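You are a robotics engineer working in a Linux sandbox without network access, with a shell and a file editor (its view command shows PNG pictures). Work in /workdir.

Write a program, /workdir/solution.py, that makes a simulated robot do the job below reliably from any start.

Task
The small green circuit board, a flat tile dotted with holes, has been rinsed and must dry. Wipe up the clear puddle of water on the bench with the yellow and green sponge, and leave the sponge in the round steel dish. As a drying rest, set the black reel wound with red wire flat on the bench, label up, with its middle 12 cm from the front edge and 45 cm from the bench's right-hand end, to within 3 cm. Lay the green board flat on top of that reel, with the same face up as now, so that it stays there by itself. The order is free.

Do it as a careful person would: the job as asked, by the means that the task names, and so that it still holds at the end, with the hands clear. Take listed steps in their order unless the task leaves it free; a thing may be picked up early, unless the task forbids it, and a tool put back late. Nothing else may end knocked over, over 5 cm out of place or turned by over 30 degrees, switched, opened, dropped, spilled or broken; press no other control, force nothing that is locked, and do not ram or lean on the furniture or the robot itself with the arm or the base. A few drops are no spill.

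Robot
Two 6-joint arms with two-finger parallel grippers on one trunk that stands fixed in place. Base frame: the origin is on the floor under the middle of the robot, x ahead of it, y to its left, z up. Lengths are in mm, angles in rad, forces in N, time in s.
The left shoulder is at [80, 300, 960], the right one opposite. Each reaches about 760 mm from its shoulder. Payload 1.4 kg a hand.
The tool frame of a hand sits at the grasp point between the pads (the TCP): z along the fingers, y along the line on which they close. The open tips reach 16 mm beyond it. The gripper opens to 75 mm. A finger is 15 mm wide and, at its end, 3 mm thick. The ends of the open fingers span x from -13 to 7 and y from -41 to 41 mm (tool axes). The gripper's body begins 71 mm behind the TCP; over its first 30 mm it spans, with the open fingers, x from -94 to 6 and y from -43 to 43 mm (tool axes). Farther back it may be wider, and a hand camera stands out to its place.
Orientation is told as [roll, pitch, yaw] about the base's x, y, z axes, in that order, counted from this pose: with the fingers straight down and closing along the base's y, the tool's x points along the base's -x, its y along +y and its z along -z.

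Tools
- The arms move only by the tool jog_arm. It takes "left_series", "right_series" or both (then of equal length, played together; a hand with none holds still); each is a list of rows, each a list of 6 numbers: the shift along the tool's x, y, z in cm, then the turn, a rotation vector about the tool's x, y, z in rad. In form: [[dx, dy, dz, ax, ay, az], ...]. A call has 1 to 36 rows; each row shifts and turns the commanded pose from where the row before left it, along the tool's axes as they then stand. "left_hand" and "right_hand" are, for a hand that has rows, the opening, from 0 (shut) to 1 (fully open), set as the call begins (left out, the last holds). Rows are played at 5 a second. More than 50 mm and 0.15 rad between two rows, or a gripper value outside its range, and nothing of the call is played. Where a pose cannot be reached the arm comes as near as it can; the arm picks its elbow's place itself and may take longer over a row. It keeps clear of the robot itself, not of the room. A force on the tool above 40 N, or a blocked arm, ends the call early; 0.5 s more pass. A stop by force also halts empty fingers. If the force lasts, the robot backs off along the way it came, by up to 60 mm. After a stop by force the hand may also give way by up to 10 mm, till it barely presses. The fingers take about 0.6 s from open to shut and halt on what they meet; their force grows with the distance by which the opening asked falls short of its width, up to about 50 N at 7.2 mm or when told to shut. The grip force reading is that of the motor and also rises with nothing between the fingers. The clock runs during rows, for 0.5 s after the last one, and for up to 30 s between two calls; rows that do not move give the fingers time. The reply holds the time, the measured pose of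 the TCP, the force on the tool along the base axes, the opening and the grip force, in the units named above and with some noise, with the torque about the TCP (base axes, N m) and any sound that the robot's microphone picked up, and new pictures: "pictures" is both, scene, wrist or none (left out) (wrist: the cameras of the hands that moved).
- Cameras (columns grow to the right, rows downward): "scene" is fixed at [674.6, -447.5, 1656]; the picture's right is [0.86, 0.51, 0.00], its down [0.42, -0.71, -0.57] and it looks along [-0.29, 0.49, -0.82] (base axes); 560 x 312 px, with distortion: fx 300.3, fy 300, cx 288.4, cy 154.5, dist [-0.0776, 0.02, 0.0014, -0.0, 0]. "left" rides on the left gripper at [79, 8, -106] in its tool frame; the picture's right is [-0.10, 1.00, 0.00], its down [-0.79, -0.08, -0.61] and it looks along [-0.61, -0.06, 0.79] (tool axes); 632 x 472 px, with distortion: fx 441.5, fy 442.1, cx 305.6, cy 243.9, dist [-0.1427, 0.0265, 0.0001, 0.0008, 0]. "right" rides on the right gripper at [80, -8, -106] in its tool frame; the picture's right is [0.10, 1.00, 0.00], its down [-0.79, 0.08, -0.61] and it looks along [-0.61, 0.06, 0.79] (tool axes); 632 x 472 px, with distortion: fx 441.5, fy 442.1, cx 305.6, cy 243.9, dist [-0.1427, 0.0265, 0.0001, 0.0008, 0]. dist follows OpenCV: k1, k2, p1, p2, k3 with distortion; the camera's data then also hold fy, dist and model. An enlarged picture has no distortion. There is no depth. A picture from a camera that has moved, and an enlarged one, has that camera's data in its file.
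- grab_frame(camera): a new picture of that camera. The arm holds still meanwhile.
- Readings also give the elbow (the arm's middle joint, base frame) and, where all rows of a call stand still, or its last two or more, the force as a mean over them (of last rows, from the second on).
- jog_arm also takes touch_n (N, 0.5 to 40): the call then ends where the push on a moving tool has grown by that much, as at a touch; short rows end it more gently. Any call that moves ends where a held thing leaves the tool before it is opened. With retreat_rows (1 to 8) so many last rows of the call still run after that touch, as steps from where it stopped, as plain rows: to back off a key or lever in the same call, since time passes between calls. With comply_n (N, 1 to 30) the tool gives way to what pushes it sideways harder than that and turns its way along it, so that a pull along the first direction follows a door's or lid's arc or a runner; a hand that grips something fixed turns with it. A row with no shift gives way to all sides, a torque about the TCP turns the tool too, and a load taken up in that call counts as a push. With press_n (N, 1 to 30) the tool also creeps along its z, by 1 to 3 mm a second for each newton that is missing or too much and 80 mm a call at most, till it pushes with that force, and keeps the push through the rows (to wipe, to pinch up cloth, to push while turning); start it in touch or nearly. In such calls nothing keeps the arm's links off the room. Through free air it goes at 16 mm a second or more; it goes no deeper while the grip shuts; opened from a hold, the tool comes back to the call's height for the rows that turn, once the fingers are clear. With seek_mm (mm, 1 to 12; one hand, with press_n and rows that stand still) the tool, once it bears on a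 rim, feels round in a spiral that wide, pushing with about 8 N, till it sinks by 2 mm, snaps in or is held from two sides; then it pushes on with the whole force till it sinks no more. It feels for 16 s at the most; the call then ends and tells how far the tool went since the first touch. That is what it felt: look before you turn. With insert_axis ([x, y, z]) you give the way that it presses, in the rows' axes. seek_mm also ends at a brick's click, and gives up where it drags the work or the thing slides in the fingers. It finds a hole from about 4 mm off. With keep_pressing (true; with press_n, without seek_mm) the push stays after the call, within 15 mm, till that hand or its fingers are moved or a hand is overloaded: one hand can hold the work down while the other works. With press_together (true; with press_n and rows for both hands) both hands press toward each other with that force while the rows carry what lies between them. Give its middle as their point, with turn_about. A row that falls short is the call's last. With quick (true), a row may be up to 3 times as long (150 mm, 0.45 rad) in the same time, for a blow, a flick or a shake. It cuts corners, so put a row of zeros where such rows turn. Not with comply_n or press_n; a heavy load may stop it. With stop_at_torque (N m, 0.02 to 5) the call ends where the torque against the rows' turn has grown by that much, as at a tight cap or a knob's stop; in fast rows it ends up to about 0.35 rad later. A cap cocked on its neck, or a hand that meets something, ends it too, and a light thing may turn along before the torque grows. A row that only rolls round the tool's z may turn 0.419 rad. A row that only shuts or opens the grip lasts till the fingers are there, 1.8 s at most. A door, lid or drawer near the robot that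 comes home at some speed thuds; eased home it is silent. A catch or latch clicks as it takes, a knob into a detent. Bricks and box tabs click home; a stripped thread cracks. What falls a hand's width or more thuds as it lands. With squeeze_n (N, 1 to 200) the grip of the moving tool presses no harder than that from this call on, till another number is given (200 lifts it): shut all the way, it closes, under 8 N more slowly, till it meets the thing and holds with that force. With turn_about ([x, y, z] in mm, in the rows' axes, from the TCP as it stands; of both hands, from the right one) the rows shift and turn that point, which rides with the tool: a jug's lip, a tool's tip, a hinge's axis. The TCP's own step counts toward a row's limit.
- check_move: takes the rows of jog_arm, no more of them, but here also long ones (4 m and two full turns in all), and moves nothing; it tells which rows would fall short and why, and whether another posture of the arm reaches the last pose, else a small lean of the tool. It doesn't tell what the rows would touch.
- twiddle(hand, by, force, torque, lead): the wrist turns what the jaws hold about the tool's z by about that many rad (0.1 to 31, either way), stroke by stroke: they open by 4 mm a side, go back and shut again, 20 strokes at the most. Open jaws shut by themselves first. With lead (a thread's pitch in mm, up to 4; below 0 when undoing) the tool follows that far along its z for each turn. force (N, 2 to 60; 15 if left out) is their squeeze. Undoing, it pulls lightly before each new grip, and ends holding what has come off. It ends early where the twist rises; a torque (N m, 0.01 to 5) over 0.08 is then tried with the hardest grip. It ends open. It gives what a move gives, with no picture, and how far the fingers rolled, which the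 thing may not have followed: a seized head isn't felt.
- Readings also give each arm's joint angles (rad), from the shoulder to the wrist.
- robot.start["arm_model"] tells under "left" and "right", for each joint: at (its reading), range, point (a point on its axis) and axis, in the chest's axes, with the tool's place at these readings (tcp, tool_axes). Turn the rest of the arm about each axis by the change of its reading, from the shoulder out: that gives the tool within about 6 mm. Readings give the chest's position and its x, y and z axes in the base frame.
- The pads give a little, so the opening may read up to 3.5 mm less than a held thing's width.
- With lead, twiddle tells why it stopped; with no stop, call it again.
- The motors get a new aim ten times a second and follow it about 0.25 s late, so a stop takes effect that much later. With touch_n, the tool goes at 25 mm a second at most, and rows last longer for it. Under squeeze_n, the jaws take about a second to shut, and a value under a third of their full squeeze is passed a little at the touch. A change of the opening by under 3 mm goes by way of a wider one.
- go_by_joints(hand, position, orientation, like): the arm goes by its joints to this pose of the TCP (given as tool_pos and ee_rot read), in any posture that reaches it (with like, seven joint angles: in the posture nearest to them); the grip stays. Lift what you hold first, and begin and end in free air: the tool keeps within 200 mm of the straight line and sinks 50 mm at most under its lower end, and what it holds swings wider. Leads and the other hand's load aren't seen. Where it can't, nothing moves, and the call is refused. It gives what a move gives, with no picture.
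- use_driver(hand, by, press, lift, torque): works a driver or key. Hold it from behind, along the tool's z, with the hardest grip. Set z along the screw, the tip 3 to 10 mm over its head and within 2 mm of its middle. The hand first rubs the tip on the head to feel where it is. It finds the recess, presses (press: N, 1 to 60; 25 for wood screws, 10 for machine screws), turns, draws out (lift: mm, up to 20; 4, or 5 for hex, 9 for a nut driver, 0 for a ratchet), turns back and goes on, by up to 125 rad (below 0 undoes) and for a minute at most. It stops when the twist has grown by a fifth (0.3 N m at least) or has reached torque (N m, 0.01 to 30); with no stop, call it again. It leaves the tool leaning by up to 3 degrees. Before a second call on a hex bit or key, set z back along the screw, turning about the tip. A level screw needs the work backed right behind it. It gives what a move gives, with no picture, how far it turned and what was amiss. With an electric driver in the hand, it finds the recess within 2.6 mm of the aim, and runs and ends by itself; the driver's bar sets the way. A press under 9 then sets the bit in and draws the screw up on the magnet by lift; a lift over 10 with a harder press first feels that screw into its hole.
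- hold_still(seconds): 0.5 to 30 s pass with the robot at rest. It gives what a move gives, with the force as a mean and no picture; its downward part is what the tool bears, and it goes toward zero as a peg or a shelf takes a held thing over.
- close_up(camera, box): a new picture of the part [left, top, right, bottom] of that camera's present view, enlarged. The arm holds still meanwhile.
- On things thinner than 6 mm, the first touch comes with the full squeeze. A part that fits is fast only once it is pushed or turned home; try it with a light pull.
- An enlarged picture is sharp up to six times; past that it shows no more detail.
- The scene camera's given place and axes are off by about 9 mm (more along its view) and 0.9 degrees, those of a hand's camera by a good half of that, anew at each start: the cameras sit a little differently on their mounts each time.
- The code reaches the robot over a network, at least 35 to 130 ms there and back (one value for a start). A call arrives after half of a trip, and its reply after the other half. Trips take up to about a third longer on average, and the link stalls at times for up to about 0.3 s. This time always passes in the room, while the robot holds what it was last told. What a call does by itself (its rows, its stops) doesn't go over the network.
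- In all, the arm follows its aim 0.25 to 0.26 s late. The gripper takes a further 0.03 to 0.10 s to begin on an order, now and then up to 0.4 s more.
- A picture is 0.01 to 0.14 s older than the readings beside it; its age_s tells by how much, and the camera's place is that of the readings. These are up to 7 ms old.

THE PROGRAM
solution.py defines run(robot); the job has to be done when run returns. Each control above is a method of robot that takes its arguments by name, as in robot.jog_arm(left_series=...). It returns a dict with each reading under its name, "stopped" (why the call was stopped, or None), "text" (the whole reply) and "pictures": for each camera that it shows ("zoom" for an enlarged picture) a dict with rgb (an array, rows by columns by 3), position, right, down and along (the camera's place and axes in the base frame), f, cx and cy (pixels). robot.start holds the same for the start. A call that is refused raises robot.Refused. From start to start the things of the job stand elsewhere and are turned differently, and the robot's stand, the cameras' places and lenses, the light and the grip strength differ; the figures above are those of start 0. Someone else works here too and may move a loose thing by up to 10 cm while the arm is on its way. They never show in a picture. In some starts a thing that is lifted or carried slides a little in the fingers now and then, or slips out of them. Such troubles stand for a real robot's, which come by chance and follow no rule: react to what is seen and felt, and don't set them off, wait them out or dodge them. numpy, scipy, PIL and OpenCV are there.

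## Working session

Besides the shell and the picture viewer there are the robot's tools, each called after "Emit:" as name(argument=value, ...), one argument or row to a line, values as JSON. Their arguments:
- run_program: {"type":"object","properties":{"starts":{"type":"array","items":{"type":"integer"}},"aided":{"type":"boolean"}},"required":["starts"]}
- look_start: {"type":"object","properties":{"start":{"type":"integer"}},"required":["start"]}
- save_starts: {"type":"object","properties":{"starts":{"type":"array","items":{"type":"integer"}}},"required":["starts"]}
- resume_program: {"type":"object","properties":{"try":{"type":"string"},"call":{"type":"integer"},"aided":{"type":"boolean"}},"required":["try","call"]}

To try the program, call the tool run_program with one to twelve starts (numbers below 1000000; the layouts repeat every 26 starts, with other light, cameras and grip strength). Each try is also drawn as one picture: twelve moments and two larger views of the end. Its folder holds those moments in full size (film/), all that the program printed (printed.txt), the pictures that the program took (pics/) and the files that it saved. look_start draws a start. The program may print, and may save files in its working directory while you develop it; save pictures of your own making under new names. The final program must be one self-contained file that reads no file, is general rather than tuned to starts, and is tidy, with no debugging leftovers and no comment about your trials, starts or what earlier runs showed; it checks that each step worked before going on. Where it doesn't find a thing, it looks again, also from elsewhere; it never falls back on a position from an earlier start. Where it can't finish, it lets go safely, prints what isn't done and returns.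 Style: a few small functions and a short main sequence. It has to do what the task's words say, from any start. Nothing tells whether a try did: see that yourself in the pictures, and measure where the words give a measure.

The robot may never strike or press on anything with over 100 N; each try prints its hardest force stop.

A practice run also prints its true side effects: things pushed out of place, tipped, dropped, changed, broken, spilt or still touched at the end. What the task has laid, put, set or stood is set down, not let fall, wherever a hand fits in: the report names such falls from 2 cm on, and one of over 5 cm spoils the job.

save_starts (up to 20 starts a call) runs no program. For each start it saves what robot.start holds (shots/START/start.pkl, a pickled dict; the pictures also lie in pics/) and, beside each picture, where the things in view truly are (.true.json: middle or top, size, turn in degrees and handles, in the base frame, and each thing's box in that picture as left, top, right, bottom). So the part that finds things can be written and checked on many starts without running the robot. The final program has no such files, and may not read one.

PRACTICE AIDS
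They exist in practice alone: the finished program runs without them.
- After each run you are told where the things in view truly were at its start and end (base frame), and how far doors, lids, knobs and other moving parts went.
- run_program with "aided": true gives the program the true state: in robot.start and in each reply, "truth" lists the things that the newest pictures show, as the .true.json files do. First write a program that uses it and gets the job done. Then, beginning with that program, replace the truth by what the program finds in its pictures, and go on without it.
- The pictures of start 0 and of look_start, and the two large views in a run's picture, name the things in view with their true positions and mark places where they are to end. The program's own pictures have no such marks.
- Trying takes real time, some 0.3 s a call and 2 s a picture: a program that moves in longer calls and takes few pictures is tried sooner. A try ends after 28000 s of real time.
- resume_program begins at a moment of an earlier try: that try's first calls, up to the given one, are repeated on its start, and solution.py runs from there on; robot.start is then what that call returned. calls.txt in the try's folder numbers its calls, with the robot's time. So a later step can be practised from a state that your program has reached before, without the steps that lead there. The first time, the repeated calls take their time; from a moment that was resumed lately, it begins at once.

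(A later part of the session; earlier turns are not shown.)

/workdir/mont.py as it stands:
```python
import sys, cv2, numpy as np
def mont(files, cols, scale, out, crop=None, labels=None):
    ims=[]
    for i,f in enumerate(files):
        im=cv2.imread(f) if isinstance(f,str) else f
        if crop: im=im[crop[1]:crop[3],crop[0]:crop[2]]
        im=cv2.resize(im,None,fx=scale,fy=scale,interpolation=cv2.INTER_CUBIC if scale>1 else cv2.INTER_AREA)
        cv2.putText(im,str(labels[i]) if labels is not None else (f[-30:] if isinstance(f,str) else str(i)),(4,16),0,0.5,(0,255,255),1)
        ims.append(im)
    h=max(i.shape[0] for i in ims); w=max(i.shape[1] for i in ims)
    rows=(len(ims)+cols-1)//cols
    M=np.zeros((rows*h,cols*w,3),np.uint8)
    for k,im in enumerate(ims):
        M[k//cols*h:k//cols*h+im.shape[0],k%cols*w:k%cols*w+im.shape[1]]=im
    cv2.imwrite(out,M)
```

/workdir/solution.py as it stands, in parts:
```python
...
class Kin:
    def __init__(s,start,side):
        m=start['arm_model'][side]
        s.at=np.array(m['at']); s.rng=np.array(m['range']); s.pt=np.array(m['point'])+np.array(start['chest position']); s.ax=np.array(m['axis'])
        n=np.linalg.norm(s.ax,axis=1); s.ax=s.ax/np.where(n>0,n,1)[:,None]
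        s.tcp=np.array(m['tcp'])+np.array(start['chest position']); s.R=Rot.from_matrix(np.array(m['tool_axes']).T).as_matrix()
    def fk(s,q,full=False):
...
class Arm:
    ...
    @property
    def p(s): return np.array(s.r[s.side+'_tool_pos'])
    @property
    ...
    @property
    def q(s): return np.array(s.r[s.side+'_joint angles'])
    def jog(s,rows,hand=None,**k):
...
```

View /workdir/v/a.png

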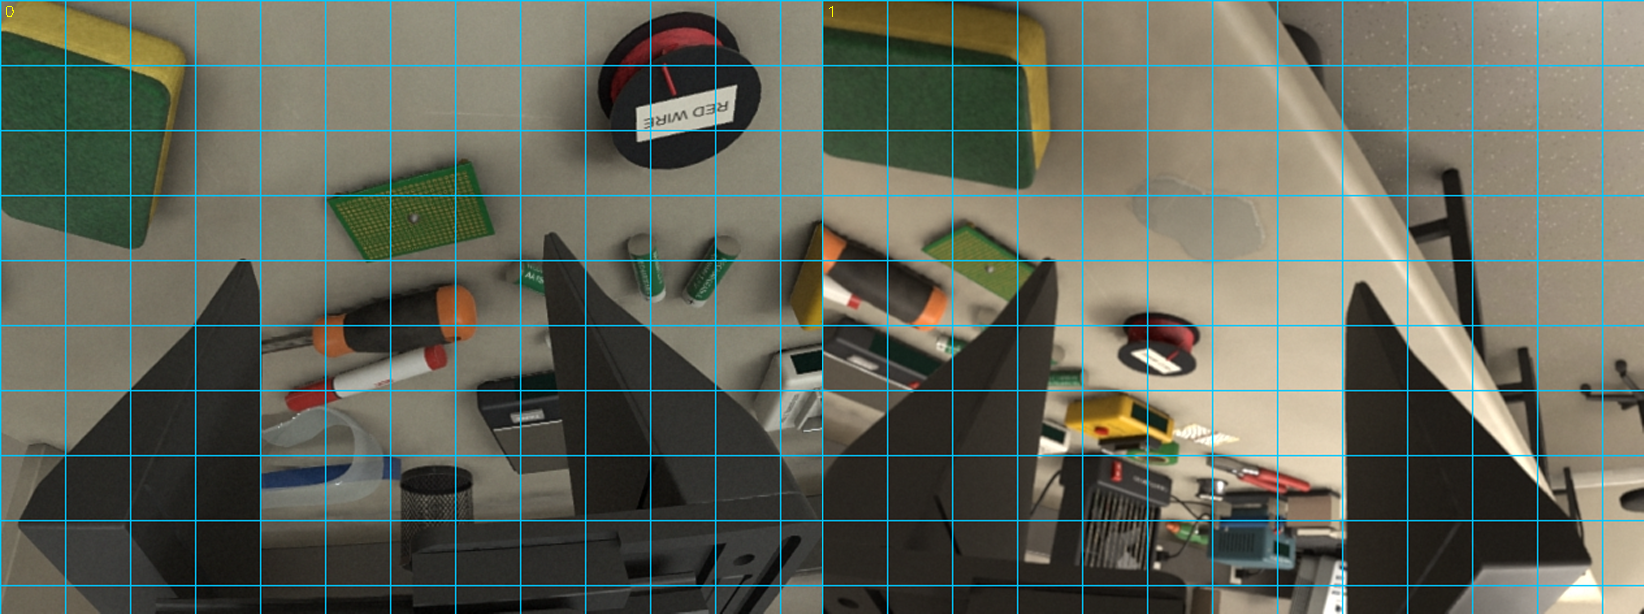

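```bash
cd /workdir; cat > p1.py <<'E'
"""Wipe up the puddle, leave the sponge in the dish, set the reel in its place and lay the board on it.

Lengths are in mm and angles in rad. A pose is a pair (position, axes) in the base frame.
The arms and cameras are not quite where they are read, so every outline that is fitted in a
picture updates one Gaussian belief about those errors and about the places of the things.
"""
import cv2
import numpy as np
from scipy.ndimage import gaussian_filter1d, map_coordinates

BENCH_Z = 860.0
UP = np.array([0.0, 0.0, 1.0])
DEG = np.pi / 180
OPEN = 75.0
TIP = np.array([4.5, 39.3, 15.0])


# ---------------------------------------------------------------- geometry

def turn(vector):
    return cv2.Rodrigues(np.asarray(vector, float))[0]


def turn_vector(axes):
    return cv2.Rodrigues(axes)[0].ravel()


def tool_axes(yaw, lean, roll=0.0):
    """Fingers that point down, leaning by `lean` toward the heading `yaw`."""
    return turn(UP * yaw) @ turn([0, -lean, 0]) @ turn([roll, 0, 0]) @ np.diag([-1.0, 1.0, -1.0])


def ring(radius, z, count=36):
    angle = np.linspace(0, 2 * np.pi, count, endpoint=False)
    return np.c_[radius * np.cos(angle), radius * np.sin(angle), np.full(count, z)]


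def slab(length, width, corner, low, high):
    """Points round a box with rounded upright edges."""
    points = np.vstack([ring(corner, z, 16) @ turn(UP * np.pi / 16) for z in (low, high)])
    return points + np.sign(points) * [length / 2 - corner, width / 2 - corner, 0]


def placed(points, place):
    """A thing's own points in the base frame; place is x, y, z, yaw, two tilts and a size error."""
    axes = turn([place[4], place[5], 0]) @ turn(UP * place[3])
    return points * (1 + place[6]) @ axes.T + place[:3]


# The part of each thing whose outline is fitted, from the middle of its foot.
OUTLINE = {"sponge": slab(96, 66, 8, 26, 32),
           "board": slab(70, 50, 0.1, 5, 6.6),
           "reel": np.vstack([ring(28, z) for z in (0, 27)])}


# ---------------------------------------------------------------- belief

class Belief:
    """Mean and covariance of the cameras' and arms' errors and of the things' places."""

    ARM = np.r_[np.array([0.5, 0.5, 0.5, 3, 3, 3]) * DEG, 6, 6, 6, 5, 5, 7, np.full(3, 0.4 * DEG)]
    SPREAD = {"scene": np.r_[9, 9, 18, np.full(3, 0.9 * DEG)], "left": ARM, "right": ARM,
              "sponge": np.full(4, 1e3), "board": np.full(4, 1e3), "reel": np.full(4, 1e3), "seen": np.ones(7)}

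    def __init__(self):
        spread = np.concatenate(list(self.SPREAD.values()))
        ends = np.cumsum([len(part) for part in self.SPREAD.values()])
        self.at = dict(zip(self.SPREAD, np.split(np.arange(len(spread)), ends[:-1])))
        self.mean, self.cov = np.zeros(len(spread)), np.diag(spread ** 2)

    def __getitem__(self, name):
        return self.mean[self.at[name]]

    def restarted(self, name, value, spread):
        """Mean and covariance with one part known anew and apart from the rest."""
        mean, cov, at = self.mean.copy(), self.cov.copy(), self.at[name]
        cov[at, :] = cov[:, at] = 0
        mean[at], cov[at, at] = value, np.square(spread)
        return mean, cov

    def merge(self, name):
        """Take the thing just seen as `name`; if it has not moved, that ties the two views together."""
        old, new = self.at[name], self.at["seen"][:4]
        self.mean[old[3]] += np.round((self.mean[new[3]] - self.mean[old[3]]) / np.pi) * np.pi
        rows = np.zeros((4, len(self.mean)))
        rows[range(4), new], rows[range(4), old] = 1, -1
        rows = rows[:2] if name == "reel" else rows[[0, 1, 3]]
        noise = np.diag(np.square([1.5, 1.5, 0.5 * DEG][:len(rows)]))
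        gap, spread = rows @ self.mean, rows @ self.cov @ rows.T + noise
        if gap @ np.linalg.solve(spread, gap) < 14:
            gain = self.cov @ rows.T @ np.linalg.inv(spread)
            self.mean, self.cov = self.mean - gain @ gap, self.cov - gain @ rows @ self.cov
        self.mean[old] = self.mean[new]
        self.cov[old, :] = self.cov[new, :]
        self.cov[:, old] = self.cov[:, new]


def kalman_step(prior, cov, now, free, misfit, noise):
    """One round of an iterated Kalman update; misfit(mean) hangs on the entries `free` only."""
    error = misfit(now)
    slope = np.zeros((len(error), len(now)))
    for i in free:
        slope[:, i] = (misfit(now + 1e-5 * (np.arange(len(now)) == i)) - error) / 1e-5
    gain = np.linalg.solve(slope @ cov @ slope.T + np.diag(noise ** 2), slope @ cov).T
    cov = cov - gain @ slope @ cov
    return prior - gain @ (error + slope @ (prior - now)), (cov + cov.T) / 2


# ---------------------------------------------------------------- arm model

class Chain:
    """An arm's six joints, as robot.start tells them."""

    def __init__(self, start, side):
        model, chest = start["arm_model"][side], np.array(start["chest position"])
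        self.used = [i for i, (low, high) in enumerate(model["range"]) if high > low]
        self.start, self.range, self.points, self.axes = (
            np.array(model[key])[self.used] for key in ("at", "range", "point", "axis"))
        self.range[2, 0] = 0.25  # keeps the elbow bent
        self.points = self.points + chest
        self.tcp, self.tool = model["tcp"] + chest, turn(turn_vector(np.array(model["tool_axes"]).T))

    def forward(self, joints):
        """The tool's pose and its Jacobian."""
        axes, shift, pivots, spins = np.eye(3), np.zeros(3), [], []
        for point, axis, angle in zip(self.points, self.axes, joints - self.start):
            pivots.append(axes @ point + shift)
            spins.append(axes @ axis)
            axes = axes @ turn(axis * angle)
            shift = pivots[-1] - axes @ point
        tcp = axes @ self.tcp + shift
        return tcp, axes @ self.tool, np.vstack([np.cross(spins, tcp - pivots).T, np.transpose(spins)])

    def offset(self, errors):
        """The tool's shift that is not due to the joints' errors."""
        return errors[6:9] + self.tcp - self.forward(self.start + errors[:6])[0]

    def true_pose(self, pose, joints, errors):
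        read, true = self.forward(joints), self.forward(joints + errors[:6])
        return pose[0] + true[0] - read[0] + self.offset(errors), true[1] @ read[1].T @ pose[1]

    def inverse(self, pose, joints, errors, margin=0.02):
        """Joint readings that bring the true tool nearest to the pose, and how far it falls short."""
        target, weight = pose[0] - self.offset(errors), np.repeat([1.0, 100.0], 3)
        for _ in range(25):
            tcp, axes, jacobian = self.forward(joints + errors[:6])
            gap = np.r_[target - tcp, turn_vector(pose[1] @ axes.T)] * weight
            if np.linalg.norm(gap) < 0.05:
                break
            jacobian = jacobian * weight[:, None]
            for _ in range(2):
                step = jacobian.T @ np.linalg.solve(jacobian @ jacobian.T + 60 * np.eye(6), gap)
                step *= min(1, 0.4 / (np.abs(step).max() + 1e-9))
                moved = np.clip(joints + step, self.range[:, 0] + margin, self.range[:, 1] - margin)
                jacobian = jacobian * (np.abs(moved - joints) > 1e-9)
            joints = np.clip(joints + step, self.range[:, 0] + margin, self.range[:, 1] - margin)
        return joints, np.linalg.norm(gap)


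def read_pose(reply, side):
    roll, pitch, yaw = reply[side + "_ee_rot"]
    return np.array(reply[side + "_tool_pos"]), tool_axes(yaw, -pitch, roll)


# ---------------------------------------------------------------- pictures

class View:
    """A picture that knows, by the belief, where it was truly taken from."""

    def __init__(self, picture, camera, reply, belief, chain=None):
        self.camera, self.belief, self.chain = camera, belief, chain
        self.rgb = picture["rgb"].astype(np.float32)
        self.size = np.array(self.rgb.shape[1::-1])
        self.focal = np.array([picture["f"], picture.get("fy", picture["f"])])
        self.middle = np.array([picture["cx"], picture["cy"]])
        self.bend = picture.get("dist", np.zeros(2))[:2]
        axes = np.transpose([picture["right"], picture["down"], picture["along"]])
        self.given = np.array(picture["position"]), turn(turn_vector(axes))
        self.clear = np.ones(self.rgb.shape[:2], np.uint8)
        if chain:
            self.read, self.opening = read_pose(reply, camera), reply[camera + "_gripper_width"]
            self.joints = np.array(reply[camera + "_joint angles"])[chain.used]

    def tool(self, mean=None):
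        mean = self.belief.mean if mean is None else mean
        return self.chain.true_pose(self.read, self.joints, mean[self.belief.at[self.camera]])

    def pose(self, mean=None):
        mean = self.belief.mean if mean is None else mean
        position, axes = self.given
        if self.chain:
            tcp, tool = self.tool(mean)
            change = tool @ self.read[1].T
            position, axes = tcp + change @ (position - self.read[0]), change @ axes
        error = mean[self.belief.at[self.camera]][-6:]
        return position + axes @ error[:3], axes @ turn(error[3:])

    def project(self, points, mean=None):
        position, axes = self.pose(mean)
        local = (np.asarray(points) - position) @ axes
        flat = local[..., :2] / np.maximum(local[..., 2:], 1.0)
        square = np.minimum((flat ** 2).sum(-1, keepdims=True), 1.6)
        return flat * (1 + self.bend[0] * square + self.bend[1] * square ** 2) * self.focal + self.middle

    def scale(self, point):
        """Pixels per mm at a point."""
        return self.focal[0] / np.linalg.norm(point - self.pose()[0])

    def mask_hand(self):
        """Note where the camera's own gripper hides the view."""
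        self.clear[:] = 1
        if self.chain:
            tcp, axes = self.tool()
            parts = [(FINGER + [0, self.opening / 2, 0]) * [1, side, 1] for side in (1, -1)] + [PALM]
            for part in parts:
                corners = self.project(part @ axes.T + tcp).astype(np.int32)
                cv2.fillConvexPoly(self.clear, cv2.convexHull(corners), 0)

    def sees(self, pixels):
        inside = ((pixels >= 2) & (pixels < self.size - 3)).all(-1)
        at = np.where(inside[..., None], pixels, 0).round().astype(int)
        return inside & (self.clear[at[..., 1], at[..., 0]] > 0)

    def from_above(self, low, high, z, step=2.0):
        """The level plane z between two corners: its points, their colours, and which are seen."""
        x, y = np.meshgrid(*(np.arange(a, b, step) for a, b in zip(low, high)), indexing="ij")
        points = np.dstack([x, y, np.full_like(x, z)])
        pixels = self.project(points).astype(np.float32)
        smooth = cv2.GaussianBlur(self.rgb, (0, 0), max(0.5, 0.3 * step * self.scale(points.mean((0, 1)))))
        return points, cv2.remap(smooth, pixels[..., 0], pixels[..., 1], cv2.INTER_LINEAR), self.sees(pixels)


FINGER = np.array([[6, -1, 18], [6, 4.5, 18], [-14, -1, 16], [-75, -1, -71], [7, 30, -62], [7, 11, -8], [7, -1, -62]])
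PALM = np.array([[x, y, -71] for x in (-100, 10) for y in (-70, 70)] + [[10, y, -90] for y in (-70, 70)])
E
cat > p2.py <<'E'


def find_fingertips(grey):
    """The two fingertips in a hand camera's picture in which the open fingers are the dark things."""
    grey = cv2.GaussianBlur(grey, (0, 0), 0.8)[:350]
    tips = []
    for column in (135, 465):
        level = 0.6 * np.median(grey[332:, column - 8:column + 8]) + 0.4 * np.median(grey[120:200, 250:350])
        labels = cv2.connectedComponents((grey < level).astype(np.uint8))[1]
        rows, columns = np.nonzero(labels == labels[340, column])
        top = rows < rows.min() + 6
        tips.append([columns[top].mean(), rows[top].mean()])
    return np.array(tips)


def fit_mount(views):
    """Learn how a hand camera sits on its mount, from where its pictures show the fingertips."""
    view, belief = views[0], views[0].belief
    greys = [v.rgb.mean(2) / np.percentile(v.rgb.mean(2), 75) for v in views]
    tips = find_fingertips(np.max(greys, 0))

    def misfit(mean):
        tcp, axes = view.tool(mean)
        return (view.project(TIP * [[1, -1, 1], [1, 1, 1]] @ axes.T + tcp, mean) - tips).ravel()

    mean = belief.mean
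    for _ in range(3):
        mean, cov = kalman_step(belief.mean, belief.cov, mean, belief.at[view.camera][-6:], misfit, np.full(4, 0.7))
    if np.abs(misfit(mean)).max() > 1.5 or np.abs(mean - belief.mean).max() > 30:
        return False
    belief.mean, belief.cov = mean, cov
    return True


def likeness(name, rgb):
    """A grey picture that is brighter on the thing than round it."""
    return -rgb[..., 1] if name == "reel" else rgb[..., 1] - rgb[..., 0]


def outline_samples(view, name, mean, count=90):
    """Points of the thing's own frame that lie on its outline in the picture, and the outward normals there."""
    points = OUTLINE[name]
    pixels = view.project(placed(points, mean[view.belief.at["seen"]]), mean)
    first = cv2.convexHull(pixels.astype(np.float32), returnPoints=False).ravel()
    second = np.roll(first, -1)
    sides = pixels[second] - pixels[first]
    lengths = np.linalg.norm(sides, axis=1) * (points[first, 2] == points[second, 2]) + 1e-9
    along = np.interp(np.arange(0.5, count) / count * lengths.sum(), np.r_[0, lengths.cumsum()], range(len(first) + 1))
    side, share = along.astype(int), along[:, None] % 1
    normals = sides[side, ::-1] * [1, -1] / np.linalg.norm(sides[side], axis=1)[:, None]
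    return points[first[side]] * (1 - share) + points[second[side]] * share, normals


def find_edges(grey, pixels, normals, reach):
    """Where the picture falls off most steeply along each normal, and how steeply."""
    steps = np.linspace(-1.5, 1.5, 61) * reach
    lines = pixels[:, None] + steps[None, :, None] * normals[:, None]
    profile = map_coordinates(grey, lines.T[::-1], order=1, mode="nearest").T
    fall = -gaussian_filter1d(profile, 3, axis=1, order=1) * np.exp(-0.5 * (steps / reach) ** 2)
    best = fall.argmax(1)
    return pixels + steps[best, None] * normals, fall.max(1) * 7.5


def fit_outline(view, name, guess, slack=(0.5, 0.2 * DEG)):
    """Fit a thing near the guess (x, y, z, yaw); slack tells how far its height and tilt may be off.

    Returns the share of its visible outline that fits, and the mean and covariance that follow.
    """
    belief, seen = view.belief, view.belief.at["seen"]
    size_error = {"sponge": 0.015, "board": 0.004, "reel": 0.01}[name]
    spread = [50, 50, slack[0], 1e-3 if name == "reel" else 1, slack[1], slack[1], size_error]
    prior, prior_cov = belief.restarted("seen", np.r_[guess, 0, 0, 0], spread)
    mean, scale = prior, view.scale(guess[:3])
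    grey = cv2.GaussianBlur(likeness(name, view.rgb), (0, 0), 0.8)
    if name == "board":
        grey = cv2.morphologyEx(grey, cv2.MORPH_CLOSE, np.ones((int(1.5 * scale) * 2 + 1,) * 2))
    for reach in np.maximum(np.array([9, 7, 5, 3.5, 2.5, 1.5, 1.5]) * scale, 3):
        points, normals = outline_samples(view, name, mean)
        pixels = view.project(placed(points, mean[seen]), mean)
        edges, steep = find_edges(grey, pixels, normals, reach)
        visible = view.sees(pixels) & view.sees(edges)
        use = visible & (steep > max(4, 0.25 * np.percentile(steep, 70)))
        if use.sum() < 25:
            return 0, None, None

        def misfit(state):
            return ((view.project(placed(points, state[seen]), state) - edges) * normals).sum(1)[use]

        for _ in range(2):
            noise = 0.3 * reach * (1 + (misfit(mean) / (0.6 * reach)) ** 2)
            mean, cov = kalman_step(prior, prior_cov, mean, np.r_[belief.at[view.camera], seen], misfit, noise)
    strain = (mean - prior) @ np.linalg.solve(prior_cov + 1e-10 * np.eye(len(mean)), mean - prior)
    share = (np.abs(misfit(mean)) < max(1.0, 0.8 * scale)).sum() / max(visible.sum(), 50)
    dbg(name, view.camera, 'share %.2f strain %.1f vis %d rms %.2f' % (share, strain, visible.sum(), np.median(np.abs(misfit(mean))) / scale), mean[seen].round(3))
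    return share * (strain < 30), mean, cov
E
cat > dev.py <<'E'
import pickle, glob, builtins, numpy as np, cv2, os
from mont import mont
np.set_printoptions(linewidth=200,suppress=True)
builtins.dbg=lambda *a: None
def load(run):
    L=pickle.load(open(f'runs/{run}/log.pkl','rb'))
    nums=sorted({f.split('/')[-1].split('_')[0] for f in glob.glob(f'runs/{run}/pics/*.png')},key=int)
    it=iter(nums)
    for name,k,r in L:
        if r['pictures']:
            n=next(it)
            for c,p in r['pictures'].items():
                p['file']=f'runs/{run}/pics/{n}_{c}.png'; p['rgb']=cv2.imread(p['file'])[...,::-1].copy()
    return L
def src(*parts):
    g={}; exec(compile(''.join(open(p).read() for p in parts),'solution.py','exec'),g); return type('M',(),{k:(staticmethod(v) if callable(v) else v) for k,v in g.items() if not k.startswith('__')})
def views(M,L):
    B=M.Belief(); ch={h:M.Chain(L[0][2],h) for h in ('left','right')}; V=[]; last=L[0][2]
    for i,(name,k,r) in enumerate(L):
        if 'left_tool_pos' in r: last=r
        for c,p in r['pictures'].items():
            cam=k['camera'] if c=='zoom' else c
            v=M.View(p,cam,last,B,ch.get(cam)); v.i=i; v.zoom=c=='zoom'; v.file=p['file']; V.append(v)
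    return B,V
E
cat > t1.py <<'E'
from dev import *
import json,sys
M=src('p1.py','p2.py')
NM={'sponge':'sponge','board':'green practice board','reel':'red wire reel'}
ims=[]
for st in map(int,sys.argv[1:]):
    L=load(f'005_start{st}'); B,V=views(M,L)
    T={t['name']:t for t in L[0][2]['truth']}
    print(st,[M.fit_mount([v for v in V if v.camera==h and not v.zoom][:4]) for h in ('left','right')],B['left'][-6:].round(3),B['right'][-6:].round(3))
    c=np.array(T['sponge']['corners'])[:,:2]; e=sorted([c[1]-c[0],c[2]-c[1]],key=lambda v:-np.linalg.norm(v))[0]
    G={n:np.r_[T[NM[n]]['centre'][:2],860,np.arctan2(e[1],e[0]) if n=='sponge' else np.pi/2] for n in NM}
    builtins.dbg=print
    for v in V:
        v.mask_hand()
        if v.i<5 or (v.camera=='scene' and v.i<7): continue
        im=v.rgb[...,::-1].astype(np.uint8).copy(); im[v.clear==0]=im[v.clear==0]//2+np.uint8([80,0,0])
        for n in ('board','sponge','reel'):
            g=G[n] if B[n][2]==0 else np.r_[B[n][:2],860,B[n][3]]
            u=v.project(M.placed(M.OUTLINE[n],np.r_[g,0,0,0]))
            if v.sees(u).mean()<0.6: continue
            if n!='reel':
                m=(M.likeness(n,cv2.GaussianBlur(v.rgb,(0,0),1.5))>8).astype(np.uint8)
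                k,l,s,cc=cv2.connectedComponentsWithStats(m); A=cv2.contourArea(cv2.convexHull(u.astype(np.float32)))
                cand=[j for j in range(1,k) if .5*A<s[j,4]<1.6*A]
                if cand:
                    j=min(cand,key=lambda j:np.linalg.norm(cc[j]-u.mean(0))); g=g.copy()
                    for _ in range(3):
                        f=lambda g:v.project(M.placed(M.OUTLINE[n],np.r_[g,0,0,0])).mean(0)
                        J=np.array([f(g+d)-f(g) for d in np.eye(4)[:2]]).T; g[:2]+=np.linalg.solve(J,cc[j]-f(g))
            print(v.i,end=' ')
            sh,mean,cov=M.fit_outline(v,n,g)
            if mean is None: print(); continue
            pts,_=M.outline_samples(v,n,mean)
            for p in v.project(M.placed(pts,mean[B.at['seen']]),mean): cv2.circle(im,(int(p[0]*8),int(p[1]*8)),8,(0,255,255) if sh>.7 else (0,0,255),-1,shift=3)
            if sh>0.7: B.mean,B.cov=mean,cov; B.merge(n)
        ims.append(im)
    for n in NM: print(n,(B[n]-G[n]).round(2))
    for h in ('left','right'): print(h,np.degrees(B[h][:6]).round(1),B[h][6:9].round(1),np.degrees(np.sqrt(np.diag(B.cov))[B.at[h]][:6]).round(1))
mont(ims[-15:],5,0.6,'v/a.png')
E
time python3 t1.py 9
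```

```text
9 [True, True] [-2.57  -7.183  4.697  0.002 -0.001 -0.003] [ 3.917  3.565 -9.225 -0.001  0.001  0.   ]
7 board scene share 1.00 strain 0.7 vis 90 rms 0.01 [512.322  85.602 860.005   1.579  -0.001   0.      0.   ]
7 sponge scene share 1.00 strain 4.1 vis 90 rms 0.10 [429.686 -26.488 859.981   1.772   0.003  -0.     -0.014]
8 reel scene share 0.98 strain 6.9 vis 90 rms 0.17 [467.676 204.599 859.954   1.571  -0.004  -0.001  -0.015]
9 board scene share 0.70 strain 0.1 vis 57 rms 0.05 [423.604  10.921 860.001   1.774   0.      0.      0.   ]
10 reel scene share 1.00 strain 3.4 vis 90 rms 0.19 [466.307 208.565 859.962   1.571  -0.003  -0.001  -0.012]
11 sponge right share 1.00 strain 3.6 vis 62 rms 0.13 [434.379  -6.24  859.976   1.802   0.      0.     -0.006]
12 board right share 0.46 strain 0.1 vis 90 rms 0.11 [438.827  15.018 860.      1.764   0.     -0.     -0.   ]
12 sponge right share 1.00 strain 0.2 vis 90 rms 0.10 [439.537 -11.03  859.987   1.766   0.      0.     -0.003]
13 board right share 0.55 strain 0.1 vis 73 rms 0.10 [461.394  18.408 860.      1.761  -0.      0.     -0.   ]
13 sponge right share 1.00 strain 0.1 vis 53 rms 0.10 [438.591  -9.114 859.994   1.756   0.      0.     -0.001]
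13 reel right share 1.00 strain 1.2 vis 72 rms 0.16 [485.118 219.482 859.947   1.571  -0.001   0.     -0.006]
15 board right share 0.46 strain 0.1 vis 90 rms 0.10 [471.149  13.239 860.002   1.758  -0.     -0.      0.   ]
15 reel right share 1.00 strain 1.6 vis 90 rms 0.14 [485.692 218.633 859.935   1.571  -0.001   0.002  -0.006]
16 board right share 0.42 strain 0.3 vis 90 rms 0.07 [447.906  35.295 860.042   1.752   0.001  -0.001   0.   ]
16 sponge right share 0.91 strain 6.2 vis 86 rms 0.07 [440.135  -8.992 860.167   1.757   0.002  -0.004   0.021]
18 board left share 0.57 strain 2.9 vis 70 rms 0.14 [463.477  -7.668 860.007   1.769  -0.     -0.      0.   ]
18 sponge left share 0.98 strain 1.8 vis 49 rms 0.12 [445.989 -15.417 859.977   1.774  -0.     -0.     -0.005]
19 board left share 0.48 strain 0.2 vis 90 rms 0.09 [438.271 -15.805 859.999   1.771   0.     -0.      0.   ]
19 sponge left share 1.00 strain 1.6 vis 90 rms 0.10 [442.53  -11.068 859.968   1.772  -0.001  -0.001  -0.006]
19 reel left share 1.00 strain 0.6 vis 70 rms 0.17 [484.247 215.54  860.039   1.571  -0.001   0.001   0.003]
21 
21 reel left share 1.00 strain 1.0 vis 90 rms 0.19 [483.591 214.382 859.934   1.571   0.      0.001  -0.006]
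22 board left share 0.64 strain 0.2 vis 64 rms 0.12 [460.852 -31.31  859.999   1.777   0.     -0.001   0.   ]
22 reel left share 1.00 strain 2.6 vis 90 rms 0.16 [483.064 213.227 859.91    1.571   0.002   0.003  -0.006]
sponge [ 5.03  0.16 -0.07  0.01]
board [-83.39 -69.55   0.     0.19]
reel [ 3.16  3.28 -0.09 -0.  ]
left [ 0.3 -0.1  0.   3.   1.7 -0.6] [-2.1  3.8  5.1] [0.4 0.4 0.5 0.7 0.4 0.5]
right [ 0.2  0.1 -0.1 -4.5  1.4  1.3] [-2.7 -5.3  4.2] [0.4 0.4 0.4 0.5 0.4 0.5]
real	0m13.012s
user	0m12.729s
sys	0m0.372s
```

View /workdir/v/a.png

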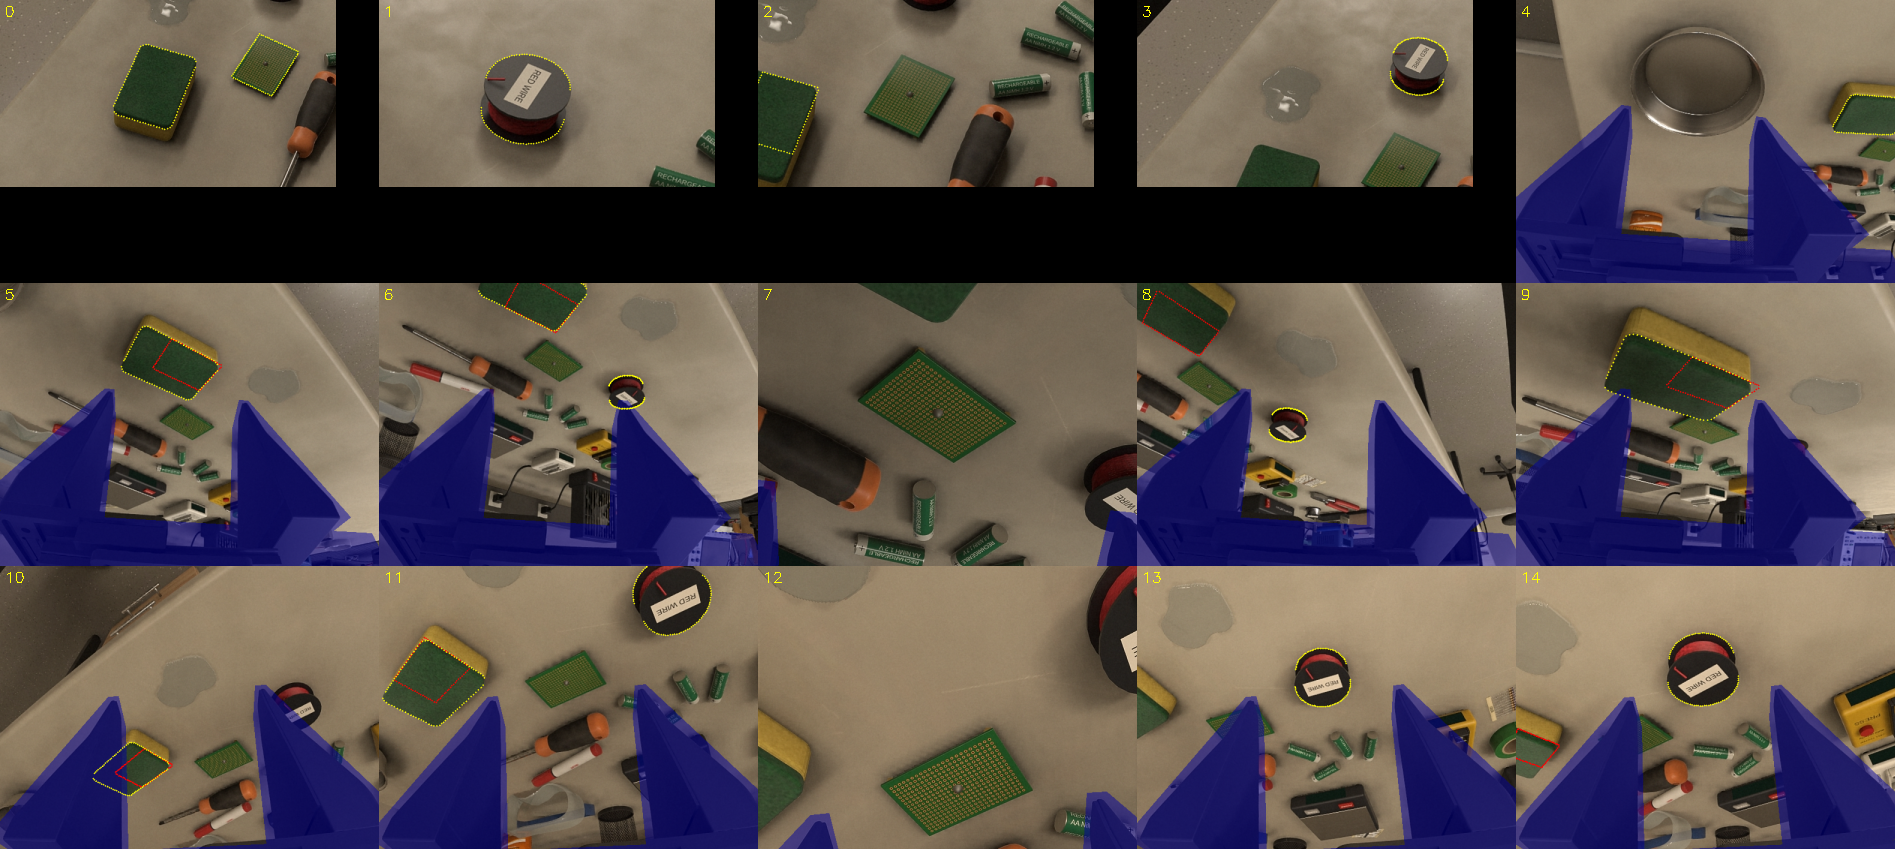

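```bash
cd /workdir; cat > t2.py <<'E'
from dev import *
M=src('p1.py','p2.py')
ims=[];ims2=[]
for st in (2,5,9,12,21,22,26,31):
    L=load(f'005_start{st}'); B,V=views(M,L)
    T={t['name']:t for t in L[0][2]['truth']}
    D=np.array(T['steel parts dish']['centre'][:2]); U=np.array(T['green practice board']['centre'][:2])+[-140,30]
    for i in (6,11):
        v=[v for v in V if v.i==i][0]
        p,c,s=v.from_above(D-115,D+115,902,1); ims.append(c[::-1,::-1,::-1].astype(np.uint8).copy())
    for i in (10,15,18):
        v=[v for v in V if v.i==i][0]
        p,c,s=v.from_above(U-100,U+100,860,1.5); c=c[::-1,::-1]; ims2.append(c[...,::-1].astype(np.uint8).copy())
        f=np.log(cv2.GaussianBlur(c,(0,0),1.5)+1); f=f[...,2]-f[...,0]; f-=np.median(f)
        ims2.append(cv2.cvtColor(np.clip(128+f*1000,0,255).astype(np.uint8),cv2.COLOR_GRAY2BGR))
mont(ims,8,1,'v/a.png'); mont(ims2,12,1.1,'v/b.png')
cv2.imwrite('v/a.png',np.vstack([cv2.imread('v/a.png')[:,:1760],cv2.imread('v/b.png')[:,:1760]]))
E
python3 t2.py
```

```text
(no output)
```

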